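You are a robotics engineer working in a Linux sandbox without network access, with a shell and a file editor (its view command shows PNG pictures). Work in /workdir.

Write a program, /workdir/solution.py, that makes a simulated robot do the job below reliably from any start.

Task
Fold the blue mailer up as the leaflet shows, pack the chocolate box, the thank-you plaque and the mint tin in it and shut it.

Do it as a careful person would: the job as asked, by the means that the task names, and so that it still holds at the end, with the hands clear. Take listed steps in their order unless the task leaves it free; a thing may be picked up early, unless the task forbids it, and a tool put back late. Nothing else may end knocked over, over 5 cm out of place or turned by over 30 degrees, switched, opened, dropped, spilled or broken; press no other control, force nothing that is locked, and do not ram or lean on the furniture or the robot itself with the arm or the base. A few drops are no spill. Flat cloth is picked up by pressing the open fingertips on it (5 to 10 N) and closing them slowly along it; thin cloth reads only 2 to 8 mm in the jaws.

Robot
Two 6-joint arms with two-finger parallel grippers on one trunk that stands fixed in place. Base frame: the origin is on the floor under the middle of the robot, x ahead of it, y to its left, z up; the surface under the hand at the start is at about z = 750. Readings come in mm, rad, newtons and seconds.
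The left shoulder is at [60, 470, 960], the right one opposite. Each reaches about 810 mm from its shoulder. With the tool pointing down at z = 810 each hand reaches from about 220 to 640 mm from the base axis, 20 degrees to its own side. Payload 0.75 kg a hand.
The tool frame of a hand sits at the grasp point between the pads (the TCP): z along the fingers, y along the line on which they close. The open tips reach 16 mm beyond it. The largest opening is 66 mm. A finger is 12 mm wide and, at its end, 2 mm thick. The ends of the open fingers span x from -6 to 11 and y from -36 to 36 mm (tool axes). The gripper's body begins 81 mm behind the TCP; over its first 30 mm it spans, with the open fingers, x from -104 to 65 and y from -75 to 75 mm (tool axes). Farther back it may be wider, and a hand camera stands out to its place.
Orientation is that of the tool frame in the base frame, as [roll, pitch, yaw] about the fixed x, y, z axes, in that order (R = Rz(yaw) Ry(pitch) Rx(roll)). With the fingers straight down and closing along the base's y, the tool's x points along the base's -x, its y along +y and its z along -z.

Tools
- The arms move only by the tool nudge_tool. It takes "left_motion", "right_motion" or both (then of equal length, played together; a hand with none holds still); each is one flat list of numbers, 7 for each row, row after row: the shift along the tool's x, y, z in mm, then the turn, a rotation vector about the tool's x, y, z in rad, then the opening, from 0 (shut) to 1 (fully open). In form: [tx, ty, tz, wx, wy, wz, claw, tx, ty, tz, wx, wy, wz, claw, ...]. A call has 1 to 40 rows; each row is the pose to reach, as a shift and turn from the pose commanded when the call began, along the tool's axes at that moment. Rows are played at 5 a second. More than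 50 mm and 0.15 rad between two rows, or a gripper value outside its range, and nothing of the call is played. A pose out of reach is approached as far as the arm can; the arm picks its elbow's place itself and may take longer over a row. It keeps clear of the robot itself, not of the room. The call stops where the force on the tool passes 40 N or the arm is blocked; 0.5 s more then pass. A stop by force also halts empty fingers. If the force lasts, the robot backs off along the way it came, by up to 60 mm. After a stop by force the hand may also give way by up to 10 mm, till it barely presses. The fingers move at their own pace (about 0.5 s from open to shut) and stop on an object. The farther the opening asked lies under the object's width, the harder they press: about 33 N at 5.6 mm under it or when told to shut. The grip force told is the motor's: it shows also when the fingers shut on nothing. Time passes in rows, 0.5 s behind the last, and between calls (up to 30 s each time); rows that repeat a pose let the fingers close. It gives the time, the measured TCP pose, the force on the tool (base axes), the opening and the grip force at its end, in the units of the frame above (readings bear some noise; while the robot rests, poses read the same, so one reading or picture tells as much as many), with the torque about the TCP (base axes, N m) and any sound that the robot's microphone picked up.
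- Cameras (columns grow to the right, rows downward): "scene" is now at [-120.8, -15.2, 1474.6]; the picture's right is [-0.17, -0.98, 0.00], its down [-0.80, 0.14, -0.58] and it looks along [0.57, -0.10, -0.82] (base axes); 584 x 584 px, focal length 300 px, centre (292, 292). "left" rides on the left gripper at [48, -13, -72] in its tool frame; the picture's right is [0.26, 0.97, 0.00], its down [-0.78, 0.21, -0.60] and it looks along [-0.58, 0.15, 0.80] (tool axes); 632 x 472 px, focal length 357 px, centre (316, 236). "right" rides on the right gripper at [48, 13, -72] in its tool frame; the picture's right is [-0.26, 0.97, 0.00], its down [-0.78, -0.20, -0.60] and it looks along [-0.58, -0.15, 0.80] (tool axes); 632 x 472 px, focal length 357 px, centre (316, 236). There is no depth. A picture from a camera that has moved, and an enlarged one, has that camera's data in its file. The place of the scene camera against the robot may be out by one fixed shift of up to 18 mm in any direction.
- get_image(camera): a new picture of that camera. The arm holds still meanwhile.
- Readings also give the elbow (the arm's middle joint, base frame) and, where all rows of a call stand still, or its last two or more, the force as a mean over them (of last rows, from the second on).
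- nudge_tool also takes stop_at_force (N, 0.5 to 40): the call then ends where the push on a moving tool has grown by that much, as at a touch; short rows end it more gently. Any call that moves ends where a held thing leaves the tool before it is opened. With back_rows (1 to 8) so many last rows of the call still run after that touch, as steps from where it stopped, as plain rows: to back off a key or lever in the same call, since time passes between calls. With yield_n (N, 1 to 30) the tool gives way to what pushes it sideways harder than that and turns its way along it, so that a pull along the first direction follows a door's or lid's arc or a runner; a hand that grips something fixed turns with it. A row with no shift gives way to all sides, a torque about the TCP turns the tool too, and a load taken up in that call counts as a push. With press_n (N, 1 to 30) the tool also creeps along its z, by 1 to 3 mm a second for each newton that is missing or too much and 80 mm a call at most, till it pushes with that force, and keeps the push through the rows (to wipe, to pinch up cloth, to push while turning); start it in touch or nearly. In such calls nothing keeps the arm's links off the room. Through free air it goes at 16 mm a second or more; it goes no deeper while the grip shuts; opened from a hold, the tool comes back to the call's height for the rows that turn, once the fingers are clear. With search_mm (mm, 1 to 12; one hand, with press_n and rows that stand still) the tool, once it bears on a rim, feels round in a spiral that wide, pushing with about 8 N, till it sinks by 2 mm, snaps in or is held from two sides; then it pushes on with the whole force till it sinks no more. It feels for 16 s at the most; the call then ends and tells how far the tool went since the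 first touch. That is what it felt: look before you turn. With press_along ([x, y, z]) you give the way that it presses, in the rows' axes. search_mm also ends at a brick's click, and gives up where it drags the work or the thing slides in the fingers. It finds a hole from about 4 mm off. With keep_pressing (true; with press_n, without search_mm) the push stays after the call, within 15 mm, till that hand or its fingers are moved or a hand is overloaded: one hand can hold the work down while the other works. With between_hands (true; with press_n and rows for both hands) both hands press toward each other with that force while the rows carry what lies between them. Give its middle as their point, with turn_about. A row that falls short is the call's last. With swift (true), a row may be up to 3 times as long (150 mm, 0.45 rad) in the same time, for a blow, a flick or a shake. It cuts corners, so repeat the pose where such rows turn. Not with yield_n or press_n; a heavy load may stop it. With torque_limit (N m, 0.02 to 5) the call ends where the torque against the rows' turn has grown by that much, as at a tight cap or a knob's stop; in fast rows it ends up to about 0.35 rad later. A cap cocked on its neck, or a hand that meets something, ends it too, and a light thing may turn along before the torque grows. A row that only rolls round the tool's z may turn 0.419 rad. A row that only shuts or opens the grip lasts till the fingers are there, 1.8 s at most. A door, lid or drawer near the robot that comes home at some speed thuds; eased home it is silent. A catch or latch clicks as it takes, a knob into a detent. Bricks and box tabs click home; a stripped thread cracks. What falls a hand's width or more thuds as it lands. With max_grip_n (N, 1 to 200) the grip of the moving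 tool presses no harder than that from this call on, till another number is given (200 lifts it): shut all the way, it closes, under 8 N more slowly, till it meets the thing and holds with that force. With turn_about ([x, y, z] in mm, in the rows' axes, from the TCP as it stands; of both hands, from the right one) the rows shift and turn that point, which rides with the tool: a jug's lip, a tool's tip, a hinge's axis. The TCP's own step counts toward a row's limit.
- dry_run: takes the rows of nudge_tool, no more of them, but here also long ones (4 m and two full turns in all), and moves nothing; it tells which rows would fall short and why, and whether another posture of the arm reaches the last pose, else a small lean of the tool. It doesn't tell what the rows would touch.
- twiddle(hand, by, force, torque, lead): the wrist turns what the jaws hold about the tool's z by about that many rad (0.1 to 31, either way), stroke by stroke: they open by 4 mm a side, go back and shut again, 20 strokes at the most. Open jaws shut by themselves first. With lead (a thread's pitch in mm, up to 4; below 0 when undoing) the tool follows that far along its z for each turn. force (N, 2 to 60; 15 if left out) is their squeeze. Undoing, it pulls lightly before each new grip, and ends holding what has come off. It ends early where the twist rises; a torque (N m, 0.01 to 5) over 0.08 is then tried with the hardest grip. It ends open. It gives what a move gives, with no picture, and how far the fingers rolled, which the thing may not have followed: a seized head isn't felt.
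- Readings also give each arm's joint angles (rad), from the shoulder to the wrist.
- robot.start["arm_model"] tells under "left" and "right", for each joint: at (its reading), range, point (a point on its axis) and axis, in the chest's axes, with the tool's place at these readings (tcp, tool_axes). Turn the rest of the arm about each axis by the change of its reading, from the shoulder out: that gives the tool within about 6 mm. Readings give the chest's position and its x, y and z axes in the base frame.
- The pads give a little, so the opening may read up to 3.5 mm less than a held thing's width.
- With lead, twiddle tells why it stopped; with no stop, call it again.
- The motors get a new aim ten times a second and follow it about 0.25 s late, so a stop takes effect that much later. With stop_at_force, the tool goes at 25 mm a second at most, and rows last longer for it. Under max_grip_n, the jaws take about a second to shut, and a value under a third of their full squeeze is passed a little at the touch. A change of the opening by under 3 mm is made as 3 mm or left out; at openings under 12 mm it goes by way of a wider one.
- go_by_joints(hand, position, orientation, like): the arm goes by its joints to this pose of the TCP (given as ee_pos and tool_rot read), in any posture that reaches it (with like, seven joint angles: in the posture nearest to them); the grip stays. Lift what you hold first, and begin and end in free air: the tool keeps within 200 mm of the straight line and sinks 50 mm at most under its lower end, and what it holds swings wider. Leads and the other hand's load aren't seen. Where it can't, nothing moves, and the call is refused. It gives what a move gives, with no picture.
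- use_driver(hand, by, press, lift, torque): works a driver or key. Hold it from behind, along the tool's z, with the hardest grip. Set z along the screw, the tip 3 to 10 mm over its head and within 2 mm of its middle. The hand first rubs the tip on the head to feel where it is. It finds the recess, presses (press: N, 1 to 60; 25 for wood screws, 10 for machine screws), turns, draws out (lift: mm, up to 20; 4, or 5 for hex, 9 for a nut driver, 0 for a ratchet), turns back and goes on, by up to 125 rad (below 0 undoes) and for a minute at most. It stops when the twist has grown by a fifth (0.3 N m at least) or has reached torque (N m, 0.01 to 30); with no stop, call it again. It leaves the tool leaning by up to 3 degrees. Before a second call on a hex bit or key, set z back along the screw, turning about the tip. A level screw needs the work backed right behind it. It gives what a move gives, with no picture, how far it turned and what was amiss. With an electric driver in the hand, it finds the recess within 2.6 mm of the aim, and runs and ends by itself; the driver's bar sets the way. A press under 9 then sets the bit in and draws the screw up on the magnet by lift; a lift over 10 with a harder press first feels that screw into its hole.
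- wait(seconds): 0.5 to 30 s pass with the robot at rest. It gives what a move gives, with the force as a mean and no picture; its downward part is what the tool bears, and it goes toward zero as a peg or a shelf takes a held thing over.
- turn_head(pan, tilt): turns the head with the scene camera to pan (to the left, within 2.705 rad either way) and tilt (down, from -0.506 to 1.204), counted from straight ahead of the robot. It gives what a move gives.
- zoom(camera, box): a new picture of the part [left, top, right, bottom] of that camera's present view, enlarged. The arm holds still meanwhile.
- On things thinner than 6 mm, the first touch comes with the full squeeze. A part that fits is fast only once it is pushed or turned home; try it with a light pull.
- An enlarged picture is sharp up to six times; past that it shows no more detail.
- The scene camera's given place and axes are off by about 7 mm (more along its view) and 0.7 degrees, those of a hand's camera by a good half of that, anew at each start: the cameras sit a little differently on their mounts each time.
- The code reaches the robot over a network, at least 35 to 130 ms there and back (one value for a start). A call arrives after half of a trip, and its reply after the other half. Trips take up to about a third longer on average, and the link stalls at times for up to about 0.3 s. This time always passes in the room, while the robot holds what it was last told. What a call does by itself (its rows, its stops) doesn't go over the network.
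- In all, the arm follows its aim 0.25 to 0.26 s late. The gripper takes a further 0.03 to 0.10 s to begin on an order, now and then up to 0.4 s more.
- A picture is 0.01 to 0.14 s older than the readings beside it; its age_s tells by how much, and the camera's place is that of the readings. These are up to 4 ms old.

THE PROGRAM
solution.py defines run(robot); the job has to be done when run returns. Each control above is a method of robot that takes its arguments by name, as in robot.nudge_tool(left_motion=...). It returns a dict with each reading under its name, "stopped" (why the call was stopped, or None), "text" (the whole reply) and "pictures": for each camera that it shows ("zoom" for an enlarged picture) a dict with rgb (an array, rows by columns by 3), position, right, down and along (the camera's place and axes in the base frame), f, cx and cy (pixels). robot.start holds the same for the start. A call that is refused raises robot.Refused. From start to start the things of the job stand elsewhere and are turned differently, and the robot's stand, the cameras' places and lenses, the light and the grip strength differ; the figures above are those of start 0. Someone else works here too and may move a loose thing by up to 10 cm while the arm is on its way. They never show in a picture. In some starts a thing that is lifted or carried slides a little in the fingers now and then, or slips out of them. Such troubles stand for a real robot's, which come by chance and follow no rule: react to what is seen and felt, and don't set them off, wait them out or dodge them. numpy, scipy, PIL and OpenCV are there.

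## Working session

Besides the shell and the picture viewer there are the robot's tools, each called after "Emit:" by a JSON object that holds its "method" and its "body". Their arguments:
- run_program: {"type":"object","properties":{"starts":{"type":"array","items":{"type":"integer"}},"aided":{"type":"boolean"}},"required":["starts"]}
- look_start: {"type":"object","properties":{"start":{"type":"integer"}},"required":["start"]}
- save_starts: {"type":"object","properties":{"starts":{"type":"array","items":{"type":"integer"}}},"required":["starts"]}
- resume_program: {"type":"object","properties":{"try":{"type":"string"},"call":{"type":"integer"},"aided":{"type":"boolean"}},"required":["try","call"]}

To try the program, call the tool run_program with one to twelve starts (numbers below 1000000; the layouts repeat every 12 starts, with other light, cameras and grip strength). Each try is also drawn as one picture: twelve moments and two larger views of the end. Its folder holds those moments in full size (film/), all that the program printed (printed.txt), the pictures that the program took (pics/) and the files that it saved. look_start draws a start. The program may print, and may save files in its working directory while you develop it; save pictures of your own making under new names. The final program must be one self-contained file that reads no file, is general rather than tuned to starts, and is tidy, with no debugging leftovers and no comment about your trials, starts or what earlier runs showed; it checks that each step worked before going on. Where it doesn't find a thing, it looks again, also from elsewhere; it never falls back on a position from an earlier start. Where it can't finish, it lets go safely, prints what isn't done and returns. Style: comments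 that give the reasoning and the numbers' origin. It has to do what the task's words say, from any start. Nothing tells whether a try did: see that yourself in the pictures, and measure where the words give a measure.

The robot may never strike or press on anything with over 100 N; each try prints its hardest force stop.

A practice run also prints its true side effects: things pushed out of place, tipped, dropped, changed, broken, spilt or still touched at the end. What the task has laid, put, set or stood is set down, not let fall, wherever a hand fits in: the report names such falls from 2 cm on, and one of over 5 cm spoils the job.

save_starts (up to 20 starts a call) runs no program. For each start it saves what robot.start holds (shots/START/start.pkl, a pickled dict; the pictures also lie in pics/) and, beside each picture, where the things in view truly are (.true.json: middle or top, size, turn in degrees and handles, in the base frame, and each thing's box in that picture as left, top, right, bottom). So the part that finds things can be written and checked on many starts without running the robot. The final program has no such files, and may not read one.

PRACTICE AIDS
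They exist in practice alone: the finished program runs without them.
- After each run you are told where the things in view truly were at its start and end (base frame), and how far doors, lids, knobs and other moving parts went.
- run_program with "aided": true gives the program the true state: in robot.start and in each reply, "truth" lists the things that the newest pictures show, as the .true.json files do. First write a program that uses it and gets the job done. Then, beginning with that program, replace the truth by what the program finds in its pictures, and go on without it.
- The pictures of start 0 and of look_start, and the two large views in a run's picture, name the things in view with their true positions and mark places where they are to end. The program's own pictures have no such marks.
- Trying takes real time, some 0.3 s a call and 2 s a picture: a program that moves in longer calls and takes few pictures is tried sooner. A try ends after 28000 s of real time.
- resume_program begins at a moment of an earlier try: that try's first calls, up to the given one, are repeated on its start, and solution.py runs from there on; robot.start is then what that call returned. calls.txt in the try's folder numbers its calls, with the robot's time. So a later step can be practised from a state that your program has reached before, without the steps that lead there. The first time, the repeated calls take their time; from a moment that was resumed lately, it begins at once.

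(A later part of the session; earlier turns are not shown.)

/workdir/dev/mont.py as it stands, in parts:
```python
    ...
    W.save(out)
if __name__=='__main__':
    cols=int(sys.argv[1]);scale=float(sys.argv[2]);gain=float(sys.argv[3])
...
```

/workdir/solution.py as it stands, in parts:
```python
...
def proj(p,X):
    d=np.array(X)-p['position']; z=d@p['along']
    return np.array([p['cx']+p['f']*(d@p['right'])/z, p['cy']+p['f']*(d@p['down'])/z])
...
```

View /tmp/m.png

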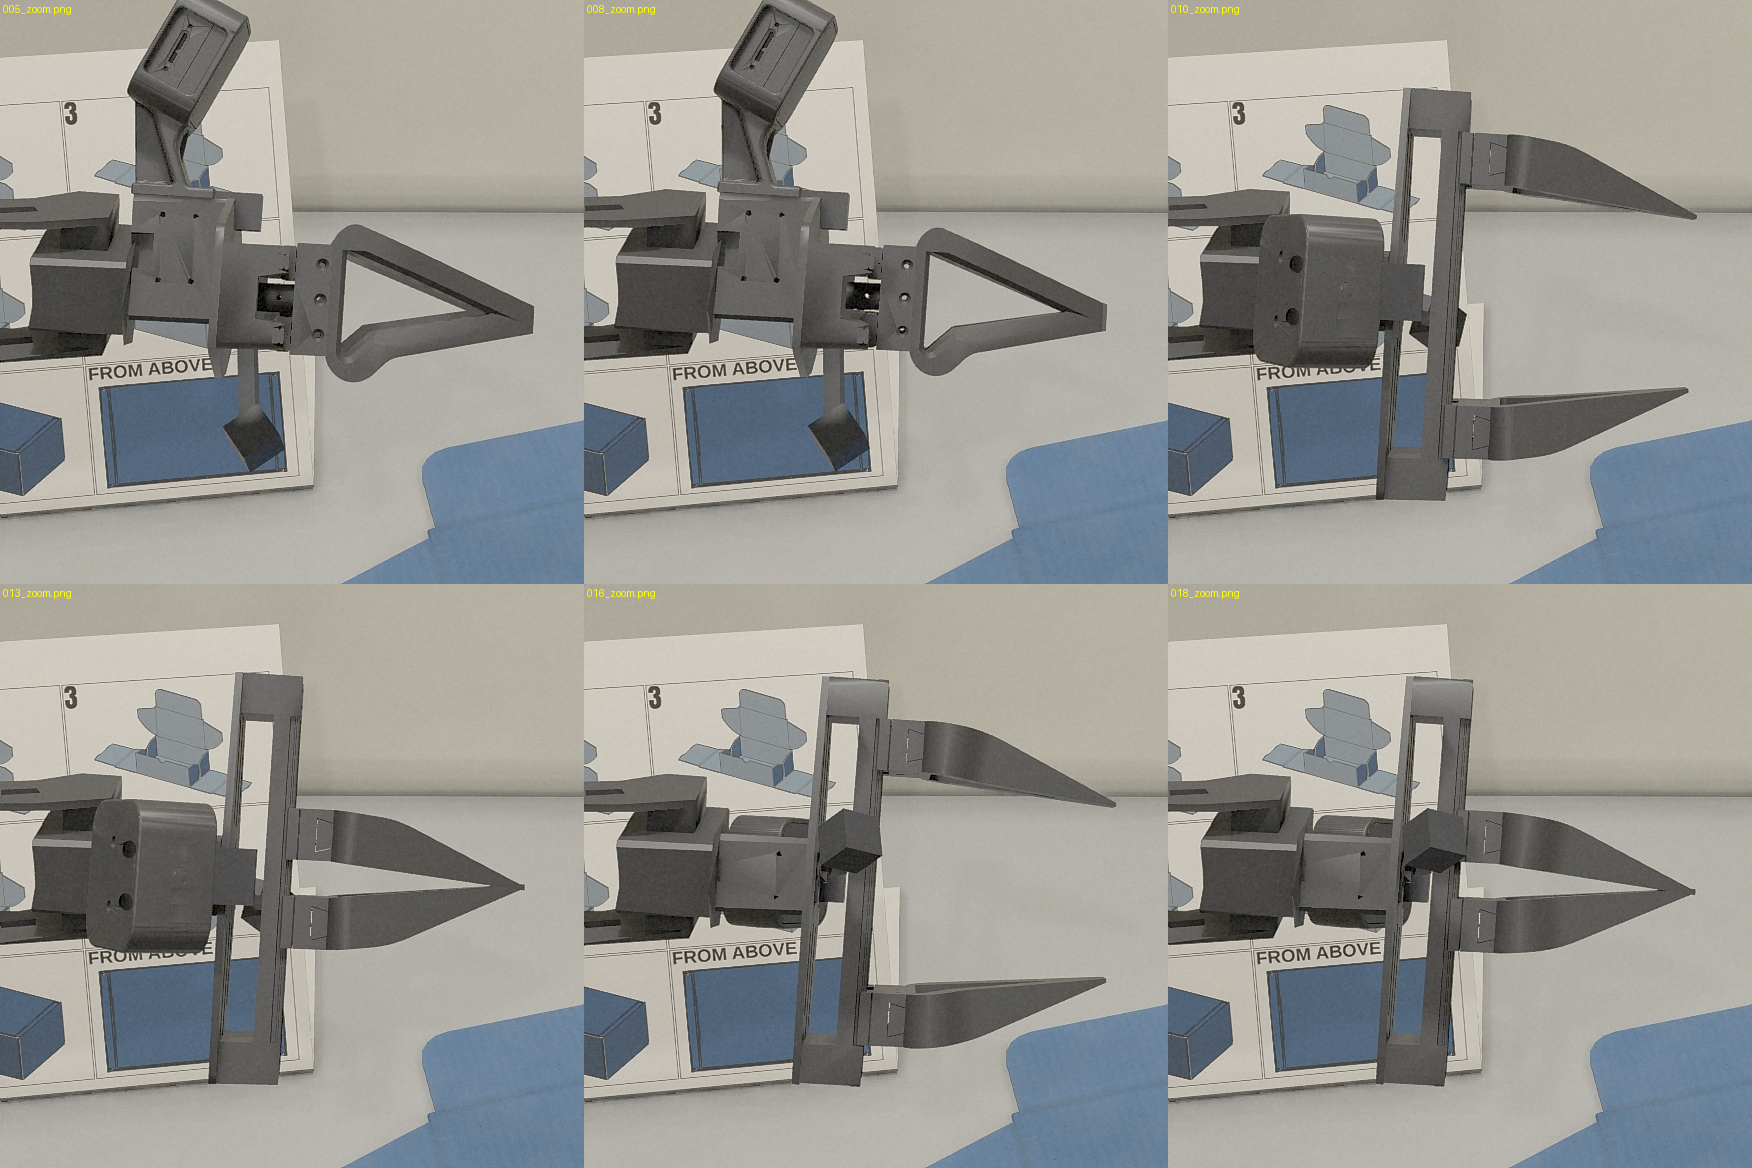

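```bash
cd /workdir; cat > dev/rect.py <<'EOF'
import json,glob,numpy as np,cv2
from PIL import Image
def load(f):
    p={k:(np.array(v) if isinstance(v,list) else v) for k,v in json.load(open(f.replace('.png','.json'))).items()}
    p['rgb']=np.array(Image.open(f).convert('RGB')); return p
def proj(p,X):
    d=np.asarray(X)-p['position']; z=d@p['along']
    return np.stack([p['cx']+p['f']*(d@p['right'])/z, p['cy']+p['f']*(d@p['down'])/z],-1)
if __name__=='__main__':
    fs=sorted(glob.glob('runs/003_start2/pics/*zoom.png'))[1:6]
    print(open(fs[1].replace('.png','.json')).read())
    a=np.radians(15.8); c=np.array([346,-65.])
    s=3
    u=np.arange(320,-150,-1/s); v=np.arange(280,-280,-1/s)
    U,V=np.meshgrid(u,v,indexing='ij')
    X=np.stack([c[0]+U*np.cos(a)-V*np.sin(a),c[1]+U*np.sin(a)+V*np.cos(a),U*0+752.6],-1)
    out=np.zeros(U.shape+(3,),np.uint8)
    for f in fs:
        p=load(f); q=proj(p,X).astype(np.float32)-0.5
        im=cv2.remap(p['rgb'],q[...,0],q[...,1],cv2.INTER_CUBIC)
        ok=(q>1).all(-1)&(q<582).all(-1); out[ok]=im[ok]
    np.save('/tmp/rect.npy',out)
    out=(255*(out/255.)**0.6).astype(np.uint8)
    for uu in range(-150,321,50):
        y=int((320-uu)*s); cv2.line(out,(0,y),(out.shape[1],y),(255,255,0),1); cv2.putText(out,str(uu),(2,y-2),0,0.5,(255,0,0))
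    for vv in range(-250,281,50):
        x=int((280-vv)*s); cv2.line(out,(x,0),(x,out.shape[0]),(255,255,0),1); cv2.putText(out,str(vv),(x+2,14),0,0.5,(255,0,0))
    Image.fromarray(out).save('/tmp/a.png')
EOF
python3 dev/rect.py
```

```text
{"position": [-119.2, 0.1, 1475.0], "right": [0.0009, -1.0, 0.0], "down": [-0.8138, -0.0008, -0.5812], "along": [0.5812, 0.0005, -0.8138], "f": 1821.7, "cx": -200.5, "cy": 293.9, "age_s": 0.052}
```

View /tmp/a.png

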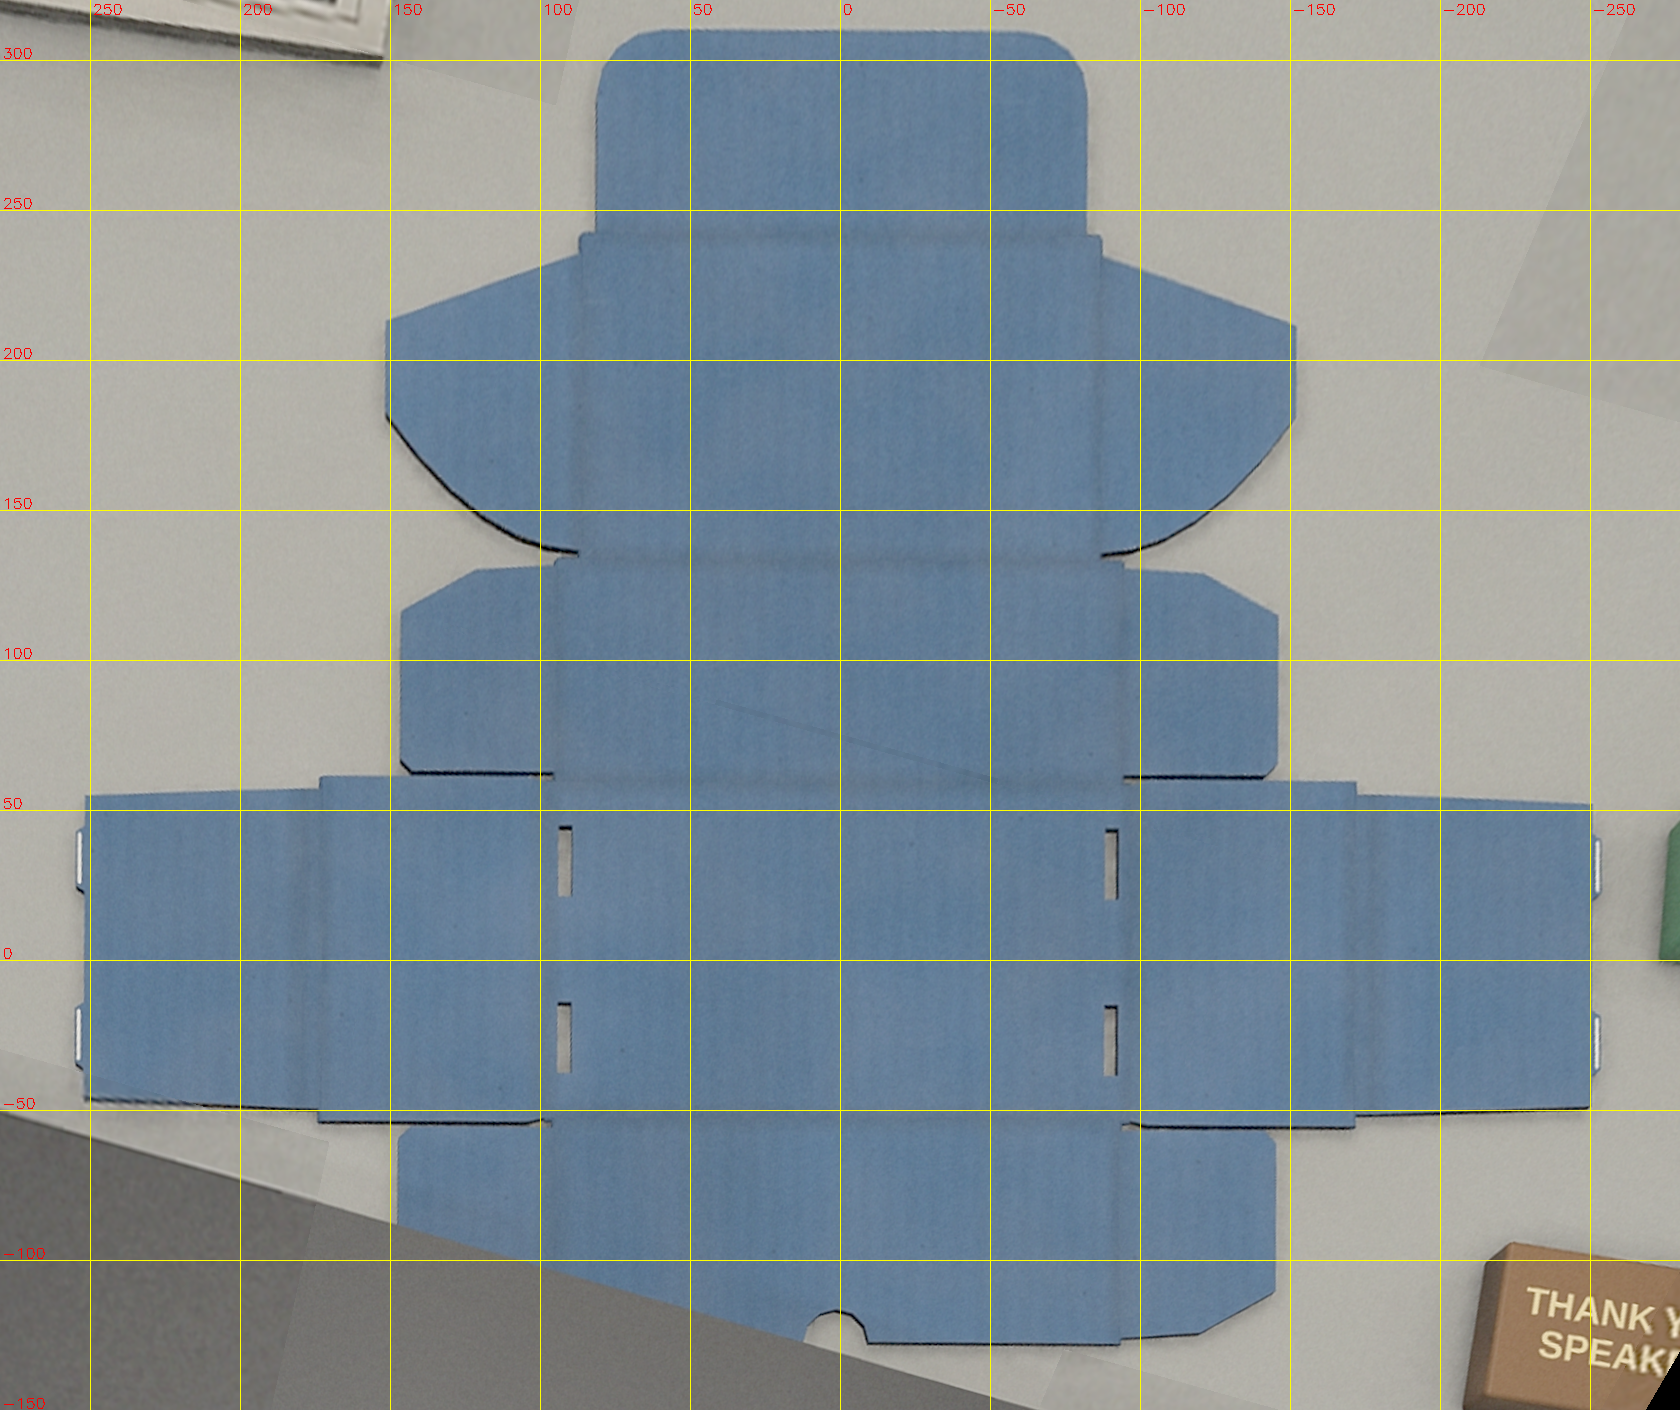

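```bash
cd /workdir; cat > dev/kin.py <<'EOF'
import numpy as np, pickle, json
from scipy.spatial.transform import Rotation as Rot

def rpy(r): return Rot.from_euler('xyz', r).as_matrix()
def rx(a): c,s=np.cos(a),np.sin(a); return np.array([[1,0,0],[0,c,-s],[0,s,c]])
def ry(a): c,s=np.cos(a),np.sin(a); return np.array([[c,0,s],[0,1,0],[-s,0,c]])
def rz(a): c,s=np.cos(a),np.sin(a); return np.array([[c,-s,0],[s,c,0],[0,0,1]])
def Rz(a): return rz(np.radians(a))
def Ry(a): return ry(np.radians(a))
def Rx(a): return rx(np.radians(a))
def unit(v): v=np.asarray(v,float); return v/np.linalg.norm(v)
def rotvec(R): return Rot.from_matrix(R).as_rotvec()
def rotmat(w): return Rot.from_rotvec(w).as_matrix()
DOWN = np.array([[-1.,0,0],[0,1,0],[0,0,-1]])
HANDS=('left','right')
SIDE={'left':1,'right':-1}
UPPER=np.array([59.55,0,300.]); FORE=300.; HAND=199.7
Q_LO=np.array([-3.054,-1.815,0.035,-3.054,-1.832,-3.054]); Q_HI=np.array([3.054,1.221,3.106,3.054,2.199,3.054])
FLANGE=np.array([[0,0,1.],[0,1,0],[-1,0,0]])
def shoulder(h): return np.array([60.,470.*SIDE[h],960.])
def joints(r,h):
    """read joint angles, all counted as on the right arm"""
    q=np.array(r[h+'_joint angles'])[[0,1,3,4,5,6]]
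    return q*np.array([-1,1,1,-1,1,-1]) if h=='left' else q
def chain(h,q):
    S=shoulder(h); R1=rz(q[0]); R2=R1@ry(q[1]); E=S+R2@UPPER
    R3=R2@ry(q[2]-np.pi/2); W=E+R3[:,0]*FORE; R4=R3@rx(q[3]); R5=R4@ry(q[4]); R6=R5@rx(q[5])
    P=W+R6[:,0]*HAND
    axes=np.array([[0,0,1.],R1[:,1],R1[:,1],R3[:,0],R4[:,1],R5[:,0]]); pts=np.array([S,S,E,W,W,W])
    return P,R6@FLANGE,axes,pts
def fk(h,q): return chain(h,q)[:2]
def jac(h,q):
    P,R,a,p=chain(h,q); return np.r_[np.cross(a,P-p).T,a.T]
def ik(h,P,R,near=None):
    S=shoulder(h); W=np.asarray(P)-R[:,2]*HAND-S
    q1=np.arctan2(W[1],W[0]); r=np.hypot(W[0],W[1]); d=np.linalg.norm(W); L=np.linalg.norm(UPPER)
    if d>L+FORE-0.01 or d<30: return None
    b=np.arctan2(UPPER[0],UPPER[2])
    up=np.arctan2(r,W[2])-np.arccos((L*L+d*d-FORE**2)/(2*L*d))
    q2=up-b; q3=np.pi-np.arccos((L*L+FORE**2-d*d)/(2*L*FORE))+b
    M=(rz(q1)@ry(q2+q3-np.pi/2)).T@R@FLANGE.T
    q5=np.arccos(np.clip(M[0,0],-1,1)); q4=np.arctan2(M[1,0],-M[2,0]); q6=np.arctan2(M[0,1],M[0,2])
    q=np.array([q1,q2,q3,q4,q5,q6])
    if near is not None:
        alt=q+[0,0,0,np.pi,-2*q5,np.pi]
        c=[]
        for k in (q,alt):
            k=k.copy(); k[[3,5]]=near[[3,5]]+(k[[3,5]]-near[[3,5]]+np.pi)%(2*np.pi)-np.pi; c.append(k)
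        q=min(c,key=lambda k:np.abs(k-near).sum())
    return q
def within(q,m=0.03): return q is not None and (q>Q_LO+m).all() and (q<Q_HI-m).all()
EOF
cat > /tmp/t.py <<'EOF'
exec(open('dev/kin.py').read())
log=pickle.load(open('runs/004_start2/log.pkl','rb'))
rs=[pickle.load(open(f'shots/{i}/start.pkl','rb')) for i in range(3)]+[l[0] for l in log[::2]]
for r in rs:
    for h in HANDS:
        q=joints(r,h); P,R=fk(h,q); 
        print(h,(P-r[h+'_ee_pos']).round(1),np.degrees(rotvec(R.T@rpy(r[h+'_tool_rot']))).round(2), (ik(h,np.array(r[h+'_ee_pos']),rpy(r[h+'_tool_rot']),q)-q).round(3))
for i in range(12):
    r=pickle.load(open(f'shots/{i}/start.pkl','rb'))
    for h in HANDS:
        p=r['pictures'][h]; R=rpy(r[h+'_tool_rot'])
        if i<3: print(h,(R.T@(p['position']-r[h+'_ee_pos'])).round(1),(R.T@p['right']).round(3),(R.T@p['along']).round(3))
EOF
python3 /tmp/t.py
```

```text
left [-0.3  0.1  0.6] [-0.08 -0.06 -0.08] [-0.     0.001 -0.001  0.002 -0.    -0.001]
right [ 0.4 -0.1  0.5] [ 0.01 -0.02  0.02] [ 0.001 -0.001  0.003 -0.    -0.002  0.001]
left [-0.4  0.2 -0. ] [ 0.   -0.03 -0.08] [ 0.     0.001 -0.002  0.     0.001 -0.001]
right [-0.1  0.3 -0.6] [-0.02 -0.09 -0.02] [ 0.    -0.001 -0.    -0.001  0.    -0.   ]
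left [0.6 0.3 0.1] [0.03 0.01 0.04] [-0.001 -0.001  0.001 -0.    -0.001 -0.   ]
right [-0.2 -0.1  0. ] [-0.01 -0.09  0.04] [ 0.    -0.     0.    -0.    -0.002  0.001]
left [-0.2 -0.1 -0.4] [-0.02 -0.07 -0.01] [ 0.    -0.    -0.    -0.001 -0.001 -0.   ]
right [-0.1 -0.3  0. ] [ 0.07 -0.06 -0.04] [ 0.002 -0.     0.    -0.001 -0.001  0.001]
left [-0.   0.3  0.6] [ 0.09 -0.02 -0.06] [-0.     0.002 -0.001  0.001  0.001 -0.001]
right [ 0.2 -0.3  0.3] [-0.03  0.11 -0.04] [ 0.     0.001  0.     0.001  0.001 -0.   ]
left [-0.2  0.3  0.7] [-0.03 -0.12 -0.08] [-0.001  0.001 -0.     0.    -0.002 -0.001]
right [ 0.  -0.1  0.2] [-0.03  0.11 -0.04] [-0.     0.001 -0.     0.001  0.001 -0.001]
left [ 47.7 -12.9 -71.6] [0.254 0.967 0.002] [-0.577  0.15   0.803]
right [ 49.5  12.4 -72.3] [-0.257  0.966  0.001] [-0.576 -0.154  0.803]
left [ 48.9 -13.1 -71.6] [0.256 0.967 0.001] [-0.578  0.153  0.802]
right [ 47.5  14.1 -72.2] [-0.257  0.966 -0.   ] [-0.577 -0.154  0.802]
left [ 48.  -13.5 -71.6] [ 0.256  0.967 -0.001] [-0.576  0.153  0.803]
right [ 49.1  13.4 -72.2] [-0.257  0.966  0.001] [-0.575 -0.154  0.804]
```

```bash
cd /workdir; cat > dev/mot0.py <<'EOF'
import cv2
def proj(p,X):
    d=np.asarray(X)-p['position']; z=d@p['along']
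    return np.stack([p['cx']+p['f']*(d@p['right'])/z, p['cy']+p['f']*(d@p['down'])/z],-1)
def aim(direction,xhint):
    z=unit(direction); x=unit(np.asarray(xhint,float)-z*(z@xhint)); return np.c_[x,np.cross(z,x),z]
class Arms:
    def __init__(s, robot):
        s.r = robot; s.last = robot.start; s.log=[]
        s.cmd = {h: (np.array(robot.start[h+'_ee_pos']), rpy(robot.start[h+'_tool_rot'])) for h in HANDS}
        s.claw = {h: robot.start[h+'_width']/66 for h in HANDS}
    def q(s,h): return ik(h,*s.cmd[h],joints(s.last,h))
    def play(s,paths,**kw):
        n=max(len(p) for p in paths.values())
        for i in range(0,n,40):
            args={}
            for h,p in paths.items():
                p=list(p)+[p[-1]]*(n-len(p)); p0,R0=s.cmd[h]; rows=[]
                for P,R,c in p[i:i+40]: rows+=list(R0.T@(P-p0))+list(rotvec(R0.T@R))+[c]
                args[h+'_motion']=[float(x) for x in rows]; s.cmd[h]=(np.array(P),R); s.claw[h]=c
            s.last=s.r.nudge_tool(**args,**kw)
            s.log.append(dict(kind='move',cmd=dict(s.cmd),r={k:v for k,v in s.last.items() if k not in('text','pictures')}))
            if s.last['stopped']: print('STOPPED',s.last['stopped']); break
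        return s.last
    def line(s,h,P,R,c,step=40,astep=0.13,start=None):
        p0,R0=start or s.cmd[h]; P=np.array(P,float); w=rotvec(R0.T@R)
        n=max(1,int(np.ceil(np.linalg.norm(P-p0)/step)),int(np.ceil(np.linalg.norm(w)/astep)))
        return [(p0+(P-p0)*i/n,R0@rotmat(w*i/n),c) for i in range(1,n+1)]
    def jline(s,h,q1,c):
        q0=s.q(h)
        for n in range(1,200):
            path=[fk(h,q0+(q1-q0)*i/n) for i in range(n+1)]
            if all(np.linalg.norm(a[0]-b[0])<40 and np.linalg.norm(rotvec(a[1].T@b[1]))<0.13 for a,b in zip(path,path[1:])): break
        return [(P,R,c) for P,R in path[1:]]
    def go(s,step=40,hold=0,kw={},**tg):
        paths={h:s.line(h,*t,step=step) for h,t in tg.items()}
        return s.play({h:p+[p[-1]]*hold for h,p in paths.items()},**kw)
    def pic(s,cam,box=None):
        r=s.r.get_image(camera=cam) if box is None else s.r.zoom(camera=cam,box=[float(b) for b in box])
        p=r['pictures'][cam if box is None else 'zoom']
        s.log.append(dict(kind='pic',cam=cam,pic=p,truth=r.get('truth'),cmd=dict(s.cmd),r={k:v for k,v in s.last.items() if k not in('text','pictures')}))
        return p
    def show(s,h,tag=''):
        p,R=s.cmd[h]
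        print(tag,h,'cmd',p.round(1),'err',(np.array(s.last[h+'_ee_pos'])-p).round(1),'rot',np.degrees(rotvec(rpy(s.last[h+'_tool_rot'])@R.T)).round(1),'F',s.last[h+'_contact_force'])
EOF
cat dev/kin.py dev/mot0.py > solution.py; cat >> solution.py <<'EOF'
def run(robot):
    A = Arms(robot)
    T={t['name']:t for t in robot.start['truth']}; b=T['blue mailer']; c=np.array(b['centre'],float); Rb=Rz(b['yaw']+90)
    park={h:([280,450*SIDE[h],1020],DOWN,1) for h in HANDS}
    A.go(**park)
    rng=np.random.default_rng(1)
    for h in HANDS:
        cam=robot.start['pictures'][h]; Rt=rpy(robot.start[h+'_tool_rot']); cp=Rt.T@(cam['position']-robot.start[h+'_ee_pos']); ca=Rt.T@cam['along']
        n=0
        while n<26:
            P=np.array([rng.uniform(220,520),SIDE[h]*rng.uniform(-80,260),rng.uniform(830,960)])
            d=unit([rng.normal(0,0.45),-SIDE[h]*rng.normal(0.4,0.5),-1])
            tgt=c+Rb@[rng.uniform(0,130),rng.uniform(-60,60),0]
            R=aim(d,P-tgt)
            C=P+R@cp
            if unit(tgt-C)@(R@ca)<np.cos(0.3): continue
            if (R@ca)[2]>-0.55: continue
            q=ik(h,P,R)
            if not within(q,0.15) or q[4]<0.4 or q[2]<0.45 or abs(q[3])>1.5: continue
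            path=A.jline(h,q,1)
            if min(p[0][2] for p in path)<815 or min(p[0][0] for p in path)<215 or max(p[0][0] for p in path)>540: continue
            if (P-R[:,2]*100)[0]<220: continue
            A.play({h:path+[path[-1]]*2}); A.pic(h); n+=1
        A.play({h:A.jline(h,ik(h,*park[h][:2]),1)})
    pickle.dump(A.log,open('log.pkl','wb'))
EOF
python3 -c "
from PIL import Image
W=Image.new('RGB',(400*3,160*4))
for i in range(12):
    W.paste(Image.open(f'shots/{i}/pics/000_left.png').crop((130,80,530,240)),((i%3)*400,(i//3)*160))
W.save('/tmp/a.png')"
```

```text
(no output)
```

Emit:
{"method": "run_program", "body": {"starts": [2], "aided": true}}

```text
start 2: the program ran to its end; ended at 201 s after 107 calls; force stops 0; side effects: none; picture: runs/005_start2/film.png
truly, at the start (base frame, mm): blue mailer middle [346.0, -65.0, 751.0], turned -74.0 degrees; chocolate box middle [434.0, 375.0, 758.0], turned -63.0 degrees; blue mailer inside top [350.0, -64.0, 753.0], turned -74.0 degrees; thank-you plaque middle [287.0, -351.0, 758.0], turned -83.0 degrees; mint tin middle [449.0, -361.0, 758.0], turned -79.0 degrees; blue mailer left outer wall middle [309.0, 66.0, 751.0], turned to -0.0 degrees (shut 90.0, open 0.0); blue mailer left back ear middle [402.0, 76.0, 751.0], turned to 0.0 degrees (shut 90.0, open 0.0); blue mailer right inner wall middle [405.0, -274.0, 751.0], turned to 0.0 degrees (shut 90.0, open 0.0); blue mailer left wall top middle [297.0, 105.0, 751.0], turned to 0.0 degrees (shut 90.0, open 0.0); blue mailer back wall middle [436.0, -39.0, 751.0], turned to -0.0 degrees (shut 90.0, open 0.0); blue mailer right wall top middle [394.0, -235.0, 751.0], turned to 0.0 degrees (shut 90.0, open 0.0); blue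 mailer left inner wall middle [286.0, 144.0, 751.0], turned to 0.0 degrees (shut 90.0, open 0.0); blue mailer left front ear middle [224.0, 25.0, 751.0], turned to -0.0 degrees (shut 90.0, open 0.0); blue mailer left lid wing middle [493.0, 96.0, 751.0], turned to 0.0 degrees (shut 90.0, open 0.0); blue mailer front wall middle [256.0, -91.0, 751.0], turned to -0.0 degrees (shut 90.0, open 0.0); blue mailer right outer wall middle [383.0, -196.0, 751.0], turned to -0.0 degrees (shut 90.0, open 0.0)
truly, at the end (base frame, mm): blue mailer middle [346.0, -65.0, 751.0], turned -74.0 degrees; chocolate box middle [434.0, 375.0, 758.0], turned -63.0 degrees; blue mailer inside top [350.0, -64.0, 753.0], turned -74.0 degrees; thank-you plaque middle [287.0, -351.0, 758.0], turned -83.0 degrees; mint tin middle [449.0, -361.0, 758.0], turned -79.0 degrees; blue mailer right inner wall middle [405.0, -274.0, 751.0], turned to 0.0 degrees (shut 90.0, open 0.0); blue mailer right wall top middle [394.0, -235.0, 751.0], turned to 0.0 degrees (shut 90.0, open 0.0); blue mailer right front ear middle [290.0, -206.0, 751.0], turned to -0.0 degrees (shut 90.0, open 0.0); blue mailer right outer wall middle [383.0, -196.0, 751.0], turned to -0.0 degrees (shut 90.0, open 0.0); blue mailer left inner wall middle [286.0, 144.0, 751.0], turned to 0.0 degrees (shut 90.0, open 0.0); mailer leaflet middle [657.0, 387.0, 883.0], turned -82.0 degrees; blue mailer left wall top middle [297.0, 105.0, 751.0], turned to 0.0 degrees (shut 90.0, open 0.0); blue mailer right back ear middle [468.0, -155.0, 751.0], turned to 0.0 degrees (shut 90.0, open 0.0)
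truly, parts that move: blue mailer left outer wall turns from 90 (shut) to 0 (open) degrees: -0 at the start, -0 to -0 on the way, -0 at the end; blue mailer left back ear turns from 90 (shut) to 0 (open) degrees: 0 at the start, 0 to 0 on the way, 0 at the end; blue mailer right inner wall turns from 90 (shut) to 0 (open) degrees: 0 at the start, 0 to 0 on the way, 0 at the end; blue mailer left wall top turns from 90 (shut) to 0 (open) degrees: 0 at the start, 0 to 0 on the way, 0 at the end; blue mailer back wall turns from 90 (shut) to 0 (open) degrees: -0 at the start, -0 to -0 on the way, -0 at the end; blue mailer right wall top turns from 90 (shut) to 0 (open) degrees: 0 at the start, 0 to 0 on the way, 0 at the end; blue mailer left inner wall turns from 90 (shut) to 0 (open) degrees: 0 at the start, 0 to 0 on the way, 0 at the end; blue mailer left front ear turns from 90 (shut) to 0 (open) degrees: -0 at the start, -0 to -0 on the way, -0 at the end
```

View /tmp/a.png

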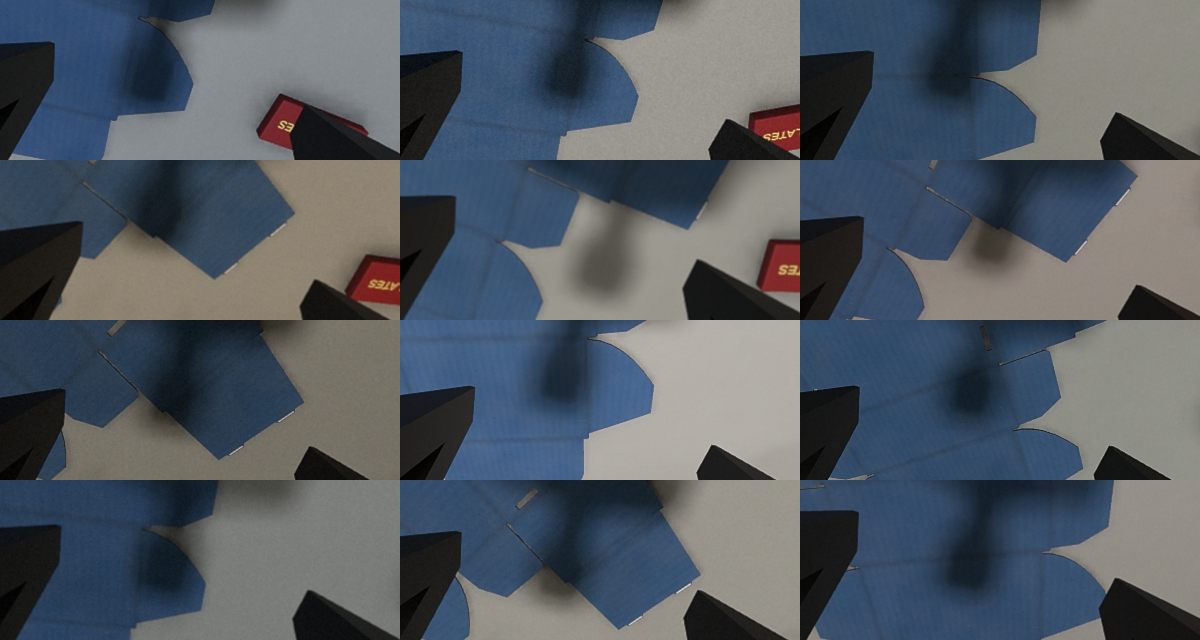

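```bash
cd /workdir; cat > dev/vis0.py <<'EOF'
from scipy import ndimage as ndi
from scipy.optimize import least_squares
HALF=[(-130.5,11),(-130.5,94.9),(-128.5,94.9),(-127,121),(-113.5,146.5),(-63,146.5),(-59.3,143),None,
 (-57.5,146.5),(-57.5,173.3),(-53.5,173.3),(-50.7,251.5),None,(-17,251.5),(17,251.5),None,(50.7,251.5),(53.5,173.3),(57.5,173.3),(57.5,146.5),None,
 (59.3,143),(63,146.5),(113.5,146.5),(127,121),(128.5,100),None,(134,100),(137.5,111),(146,124),(160,138),(178.5,152),(209.5,152),(231.5,87.2),(238.5,87.2),(238.5,82),(284,82),(295,79),(304,70.5),(307,59),(307,0)]
def outline(half=HALF,step=4):
    P=[];N=[];I=[]
    for s in (1,-1):
        pts=[(-130.5,11)]+list(half)
        for k,(a,b) in enumerate(zip(half,half[1:])):
            if a is None or b is None: continue
            a=np.array(a,float);b=np.array(b,float);L=np.linalg.norm(b-a)
            if L<6: continue
            t=(b-a)/L; n=np.array([-t[1],t[0]])
            for f in np.linspace(2,L-2,max(1,int(L/step))):
                P.append((a+t*f)*[1,s]);N.append(n*[1,s]);I.append(k)
    return np.array(P),np.array(N),np.array(I)
def blueness(rgb):
    f=cv2.GaussianBlur(rgb.astype(np.float32),(0,0),0.7)
    return (f[...,2]-f[...,0])/(f[...,2]+f[...,0]+12), f
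def sample(im,q): return ndi.map_coordinates(im,[q[...,1]-0.5,q[...,0]-0.5],order=1,mode='nearest')
def cam_of(p): return p['position'].copy(),np.c_[p['right'],p['down'],p['along']]
def with_cam(p,C,R):
    q=dict(p); q.update(position=C,right=R[:,0],down=R[:,1],along=R[:,2]); return q
def edge_search(p,B,F,X,Xn,reach):
    """blue inside, table outside"""
    q=proj(p,X); n=proj(p,X+Xn*0.5)-q
    t=proj(p,X+np.cross(Xn,[0,0,1.])*0.5)-q; t/=np.linalg.norm(t,axis=1)[:,None]
    n=n-t*(n*t).sum(1)[:,None]; n/=np.linalg.norm(n,axis=1)[:,None]
    s=np.arange(-reach-3,reach+3.01,0.5); Q=q[:,None]+n[:,None]*s[None,:,None]
    b=sample(B,Q); r=sample(F[...,0],Q)
    score=b[:,:-12]-b[:,12:]; 
    g=r[:,7:-5]-r[:,5:-7]
    ok=(score>0.17)&(b[:,12:]<0.12)&(r[:,12:]>r[:,:-12]*1.3)&(r[:,12:]>30)
    val=np.where(ok,g/(r[:,12:]+5),0)*(1-0.3*np.abs(s[6:-6])/reach); k=val.argmax(1); i=np.arange(len(k))
    kk=np.clip(k,1,g.shape[1]-2); a,b_,c=g[i,kk-1],g[i,kk],g[i,kk+1]
    sub=np.clip(0.5*(a-c)/np.where(np.abs(a-2*b_+c)<1e-6,1,a-2*b_+c),-1,1)
    d=s[6:-6][kk]+0.5*sub
    H,W=B.shape; e=q+n*d[:,None]
    good=(val[i,k]>0.05)&(e[:,0]>4)&(e[:,0]<W-4)&(e[:,1]>4)&(e[:,1]<H-4)&((X-p['position'])@p['along']>20)
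    return e,n,good
def fit_cam(p,c,Rb,top=752.6,half=HALF,reaches=(40,25,12,6,3,3)):
    B,F=blueness(p['rgb']); P,N,I=outline(half)
    X=np.c_[P,P[:,0]*0]@Rb.T+[c[0],c[1],top]; Xn=np.c_[N,N[:,0]*0]@Rb.T
    C,R=cam_of(p)
    for reach in reaches:
        pp=with_cam(p,C,R); Y=X.copy(); Y[((C-X)*Xn).sum(1)>0,2]=750.
        e,n,g=edge_search(pp,B,F,Y,Xn,reach)
        def res(x):
            r=((proj(with_cam(p,C+x[:3],rotmat(x[3:]*0.01)@R),Y[g])-e[g])*n[g]).sum(1)
            return np.r_[r,x[:3]*(0.3 if reach>15 else 0.001)]
        s=least_squares(res,np.zeros(6),loss='cauchy',f_scale=max(0.5,reach/5))
        C=C+s.x[:3]; R=rotmat(s.x[3:]*0.01)@R
    return C,R,dict(res=s.fun[:-3],I=I[g],P=P[g],N=N[g],Y=Y,e=e[g],cov=np.linalg.inv(s.jac.T@s.jac)*0.1,n=n[g],Yg=Y[g],Xn=Xn[g])
EOF
cat > dev/lib.py <<'EOF'
for f in ('kin','mot0','vis0'): exec(open(f'/workdir/dev/{f}.py').read())
from PIL import Image
np.set_printoptions(suppress=True,linewidth=200)
EOF
cat > /tmp/t.py <<'EOF'
exec(open('dev/lib.py').read())
log=pickle.load(open('runs/005_start2/log.pkl','rb'))
c=np.array([346,-65.]);Rb=Rz(15.8)
out=[];ims=[]
for e in log:
    if e['kind']!='pic': continue
    p=e['pic'];h=e['cam']; C,R,info=fit_cam(p,c,Rb); C0,R0=cam_of(p)
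    D=R@R0.T; P=np.array(e['r'][h+'_ee_pos']); dP=C+D@(P-C0)-P
    print(h,len(info['res']),np.median(np.abs(info['res'])).round(2),'dC',(C-C0).round(1),'dP',dP.round(1),'rot',np.degrees(rotvec(D)).round(1),'tool',np.degrees(rpy(e['r'][h+'_tool_rot']).T@rotvec(D)).round(1),np.sqrt(np.diag(info['cov']))[:3].round(1))
    out.append((e,C,R,info))
    im=p['rgb'].copy()
    for q in proj(with_cam(p,C,R),info['Y']): cv2.circle(im,(int(q[0]),int(q[1])),1,(255,255,0),-1)
    ims.append(cv2.resize(im,(316,236),interpolation=cv2.INTER_AREA))
pickle.dump(out,open('/tmp/fit5.pkl','wb'))
Image.fromarray(np.vstack([np.hstack(ims[i*6:i*6+6]) for i in range(5)])).save('/tmp/a.png')
EOF
python3 /tmp/t.py
```

```text
left 97 0.21 dC [ 2.5 -1.9 -3.2] dP [ 3.8  0.7 -3.7] rot [ 2.3 -1.3 -0.8] tool [-2.5  1.2  0.5] [0.1 0.1 0.1]
left 185 0.22 dC [ 2.6 -4.7 -5.5] dP [ 3.2 -1.5 -5.9] rot [ 2.7 -0.6 -0.2] tool [-2.7 -0.3  0.3] [0.2 0.4 0.3]
left 303 0.19 dC [-2.6 -6.9 -1.5] dP [-2.8 -2.9 -5.7] rot [ 3.9  0.2 -0. ] tool [ 0.1  3.5 -1.9] [0.2 0.1 0.1]
left 237 0.26 dC [-0.6 -2.1 -7.6] dP [-1.2  0.5 -8.9] rot [ 2.4 -0.2 -1.6] tool [-2.8  0.4  0.7] [0.1 0.1 0.2]
left 164 0.14 dC [-2.9 -2.5 -3. ] dP [-5.6 -3.4 -4.3] rot [ 1.1  0.3 -2.7] tool [-0.8  2.3  1.6] [0.1 0.1 0.1]
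left 282 0.21 dC [-1.5 -3.6 -5.9] dP [-4.  -2.1 -8.1] rot [ 2.3  0.6 -2.1] tool [-2.1  2.3  0.7] [0.1 0.1 0.2]
left 197 0.13 dC [-3.9 -3.6 -2.8] dP [-7.8 -2.5 -5.4] rot [ 2.1  0.8 -2.7] tool [-1.4  3.2  0.2] [0.1 0.1 0.1]
left 246 0.16 dC [ 1.7 -2.2 -4.4] dP [ 0.5 -1.  -6.5] rot [ 2.2 -0.1 -1.4] tool [-1.   2.   1.4] [0.1 0.1 0.1]
left 276 0.27 dC [-1.6 -5.9 -2.9] dP [-2.  -1.9 -6.4] rot [ 3.5  0.  -0.3] tool [-1.   3.3 -1. ] [0.2 0.1 0.1]
left 288 0.26 dC [-4.2 -4.3 -1.8] dP [-2.7 -0.8 -5.1] rot [ 3.4 -0.7  0.8] tool [ 1.7  2.9 -1.2] [0.1 0.1 0.1]
left 321 0.18 dC [ 1.5 -2.9 -4.4] dP [-0.  -0.  -7.2] rot [ 2.9  0.2 -1.3] tool [-1.3  2.9  0.5] [0.1 0.1 0.2]
left 148 0.21 dC [ 3.1  0.4 -2.1] dP [5.5 2.4 0.3] rot [ 1.4 -2.3  0.5] tool [ 1.7 -2.2  0.2] [0.3 0.3 0.3]
left 255 0.17 dC [-2.  -4.9 -2.7] dP [-1.9 -1.7 -5.5] rot [ 2.8 -0.6 -0.5] tool [0.6 2.7 0.8] [0.1 0.1 0.1]
left 142 0.36 dC [ 0.9 -2.8 -2.6] dP [ 2.9 -1.8 -1.2] rot [ 1.3 -1.4 -0.8] tool [ 0.4 -1.   1.8] [0.4 0.6 0.3]
left 213 0.3 dC [-1.4 -4.  -3. ] dP [-1.9 -1.2 -5.8] rot [ 2.7 -0.4 -0.9] tool [-0.4  2.8  0.7] [0.1 0.  0.1]
left 298 0.21 dC [ 1.8 -3.8 -3.6] dP [ 1.3 -1.6 -5.9] rot [ 2.5 -0.3 -0.7] tool [-0.6  2.3  1.2] [0.2 0.1 0.2]
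left 286 0.2 dC [-4.3 -5.5 -3.5] dP [-5.4 -2.2 -6.9] rot [ 3.2  0.2 -0.8] tool [2.6 1.9 0.7] [0.1 0.1 0.1]
left 195 0.26 dC [-0.1 -4.6 -2.9] dP [ 0.2 -2.2 -4.5] rot [ 2.4 -0.8 -0.8] tool [-1.2  2.1  1. ] [0.1 0.1 0.2]
left 196 0.24 dC [-4.2 -4.8 -4.4] dP [-3.3 -1.4 -6.9] rot [ 2.7 -0.8 -0.2] tool [2.4 0.7 1.3] [0.1 0.2 0.1]
left 194 0.23 dC [-0.8 -3.5 -5.1] dP [-0.9 -0.5 -7.2] rot [ 2.8 -0.5 -0.8] tool [-2.2  2.   0.2] [0.1 0.1 0.1]
left 232 0.17 dC [ 0.2 -2.4 -6.9] dP [-0.4 -1.5 -7.8] rot [ 2.  -0.3 -1.6] tool [-1.8  1.   1.5] [0.1 0.1 0.2]
left 139 0.17 dC [-0.5 -4.7 -4.8] dP [ 0.6 -0.  -6.7] rot [ 3.4 -0.9 -0.3] tool [-2.9  1.5 -1.3] [0.1 0.2 0.1]
left 218 0.15 dC [ 2.1 -1.3 -5. ] dP [ 2.  -0.4 -5.5] rot [ 1.9 -0.8 -1.5] tool [-1.8  0.7  1.6] [0.1 0.1 0.1]
left 202 0.24 dC [ 4.7 -4.4  0.4] dP [ 6.7 -5.3  3.2] rot [ 0.3 -2.6 -1.1] tool [-2.9 -0.1  0.2] [0.1 0.2 0.3]
left 302 0.16 dC [ 4.5 -4.3 -3.8] dP [ 5.  -3.1 -4.5] rot [ 1.7 -1.2 -0.8] tool [-1.2  1.2  1.5] [0.1 0.1 0.2]
left 111 0.27 dC [ 0.3 -1.2 -9.8] dP [ 1.8  3.2 -8.5] rot [ 3.3 -1.2  0.1] tool [ 0.2 -3.4 -1. ] [0.3 0.2 0.1]
right 153 0.14 dC [-9.3 10.2 -3.5] dP [-1.3  7.  -4.3] rot [-1.8 -5.1  2.4] tool [-3.6  2.1 -4.3] [0.5 0.3 0.1]
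right 140 0.17 dC [-0.8 10.4 -5.3] dP [-1.   9.4 -6.4] rot [-3.6 -3.4  3.8] tool [ 3.6  1.9 -4.8] [0.3 0.3 0.4]
right 165 0.17 dC [-0.5 10.4 -2.5] dP [ 5.3 13.8  4.3] rot [-0.5 -5.4  3. ] tool [-2.7 -4.4 -3.4] [0.3 0.4 0.2]
right 219 0.13 dC [ -7.3   9.4 -14.8] dP [ -7.5   7.  -16. ] rot [-4.4 -1.8  4.3] tool [ 4.8  0.2 -4.3] [0.1 0.3 0.1]
right 197 0.18 dC [ -1.3   7.2 -13.9] dP [  2.9   3.9 -12. ] rot [-4.1 -3.6  2.9] tool [ 4.1 -2.7 -3.9] [0.1 0.2 0.1]
right 162 0.19 dC [-6.4 10.3 -8.3] dP [ 0.3  6.4 -7.8] rot [-2.6 -4.1  2.9] tool [-2.7 -0.9 -4.9] [0.2 0.2 0.1]
right 192 0.2 dC [ -0.9   8.6 -12.7] dP [  7.6   3.3 -10.7] rot [-4.  -5.8  1.7] tool [ 7.  -1.6  0.8] [0.2 0.2 0.1]
right 138 0.16 dC [-0.7 21.5 -0.5] dP [-0.8 25.4  2. ] rot [ 0.2 -3.8  5.9] tool [ 5.8 -0.4 -3.8] [0.5 0.6 0.3]
right 279 0.21 dC [-4.6 12.9 -5.4] dP [ -1.    5.2 -10.9] rot [-6.2 -3.   0.1] tool [3.1 6.  1. ] [0.1 0.1 0.1]
right 55 0.1 dC [-7.  11.3 -0.9] dP [-1.2  5.1 -5. ] rot [-3.8 -4.7  1.8] tool [-2.6  5.2 -2.3] [0.2 0.3 0.2]
right 229 0.17 dC [-0.2 10.5 -5.1] dP [-1.6  7.9 -8.6] rot [-3.9 -3.   3.9] tool [ 2.   3.6 -4.7] [0.1 0.1 0.1]
right 221 0.17 dC [-4.1  9.9 -6.5] dP [ -3.8   2.3 -13.3] rot [-6.5 -2.4  2.4] tool [4.1 6.1 0.4] [0.1 0.1 0.1]
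right 206 0.19 dC [ 2.5  9.  -8.1] dP [10.  10.3 -0.4] rot [-1.4 -6.7  2.5] tool [ 4.8 -5.5  0. ] [0.1 0.3 0.2]
right 74 0.2 dC [-72.5 -11.9   3.8] dP [-54.5 -13.1   2.4] rot [ -0.6 -14.9   4.4] tool [ -3.5  -2.2 -15. ] [0.6 2.3 1.6]
right 238 0.21 dC [-3.8 11.  -3.1] dP [-2.7  3.9 -9. ] rot [-5.4 -3.   2.6] tool [ 0.3  6.4 -2. ] [0.1 0.1 0.1]
right 155 0.17 dC [ 1.4 11.2 -4.3] dP [ 3.4 10.  -3.7] rot [-3.5 -4.2  3.4] tool [ 4.7  0.9 -4.3] [0.3 0.3 0.4]
right 147 0.32 dC [-5.5 11.9 -4.2] dP [-1.   4.1 -9.3] rot [-5.7 -4.1  1.2] tool [3.5 6.1 1. ] [0.1 0.1 0.1]
right 96 0.16 dC [-12.   14.9 -13.1] dP [-10.4  11.8 -13. ] rot [-3.5 -1.8  4.7] tool [ 2.7 -1.3 -5.4] [0.3 0.3 0.1]
right 177 0.11 dC [ -7.3   8.1 -17.5] dP [ -6.    1.5 -19.7] rot [-5.4 -2.4  3.7] tool [ 6.5 -1.2 -2.2] [0.1 0.2 0.1]
right 147 0.17 dC [-0.4  9.5 -2.7] dP [ 6.5 12.1  3.5] rot [-1.1 -5.2  3.4] tool [-3.4 -3.9 -3.6] [0.2 0.5 0.3]
right 170 0.22 dC [ -8.2   9.6 -15.9] dP [ -7.4   6.3 -16.6] rot [-4.4 -2.   4. ] tool [ 4.5 -0.9 -4.2] [0.2 0.4 0.2]
right 124 0.14 dC [ -0.7   5.2 -12. ] dP [ 5.6  0.2 -8.7] rot [-3.7 -4.9 -0.4] tool [-3.5 -5.1 -0.3] [0.6 0.3 0.2]
right 190 0.18 dC [ -1.4   8.4 -12. ] dP [  1.3   2.8 -14.6] rot [-5.2 -3.5  2.4] tool [ 6.1  2.3 -1.6] [0.2 0.3 0.2]
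right 135 0.11 dC [-10.7   8.5 -15.4] dP [-11.5   5.1 -17.3] rot [-4.2 -1.9  5. ] tool [ 5.6  0.6 -3.8] [0.1 0.2 0.2]
right 223 0.2 dC [ -4.8  12.7 -12.4] dP [ -3.5   5.6 -18.1] rot [-6.4 -2.3  1.3] tool [5.9 3.7 0.4] [0.1 0.2 0.2]
right 80 0.17 dC [ -3.4   8.2 -16.3] dP [  0.6  -0.1 -16.6] rot [-5.7 -2.8  2.5] tool [ 6.5 -2.   0.1] [0.8 0.4 0.2]
```

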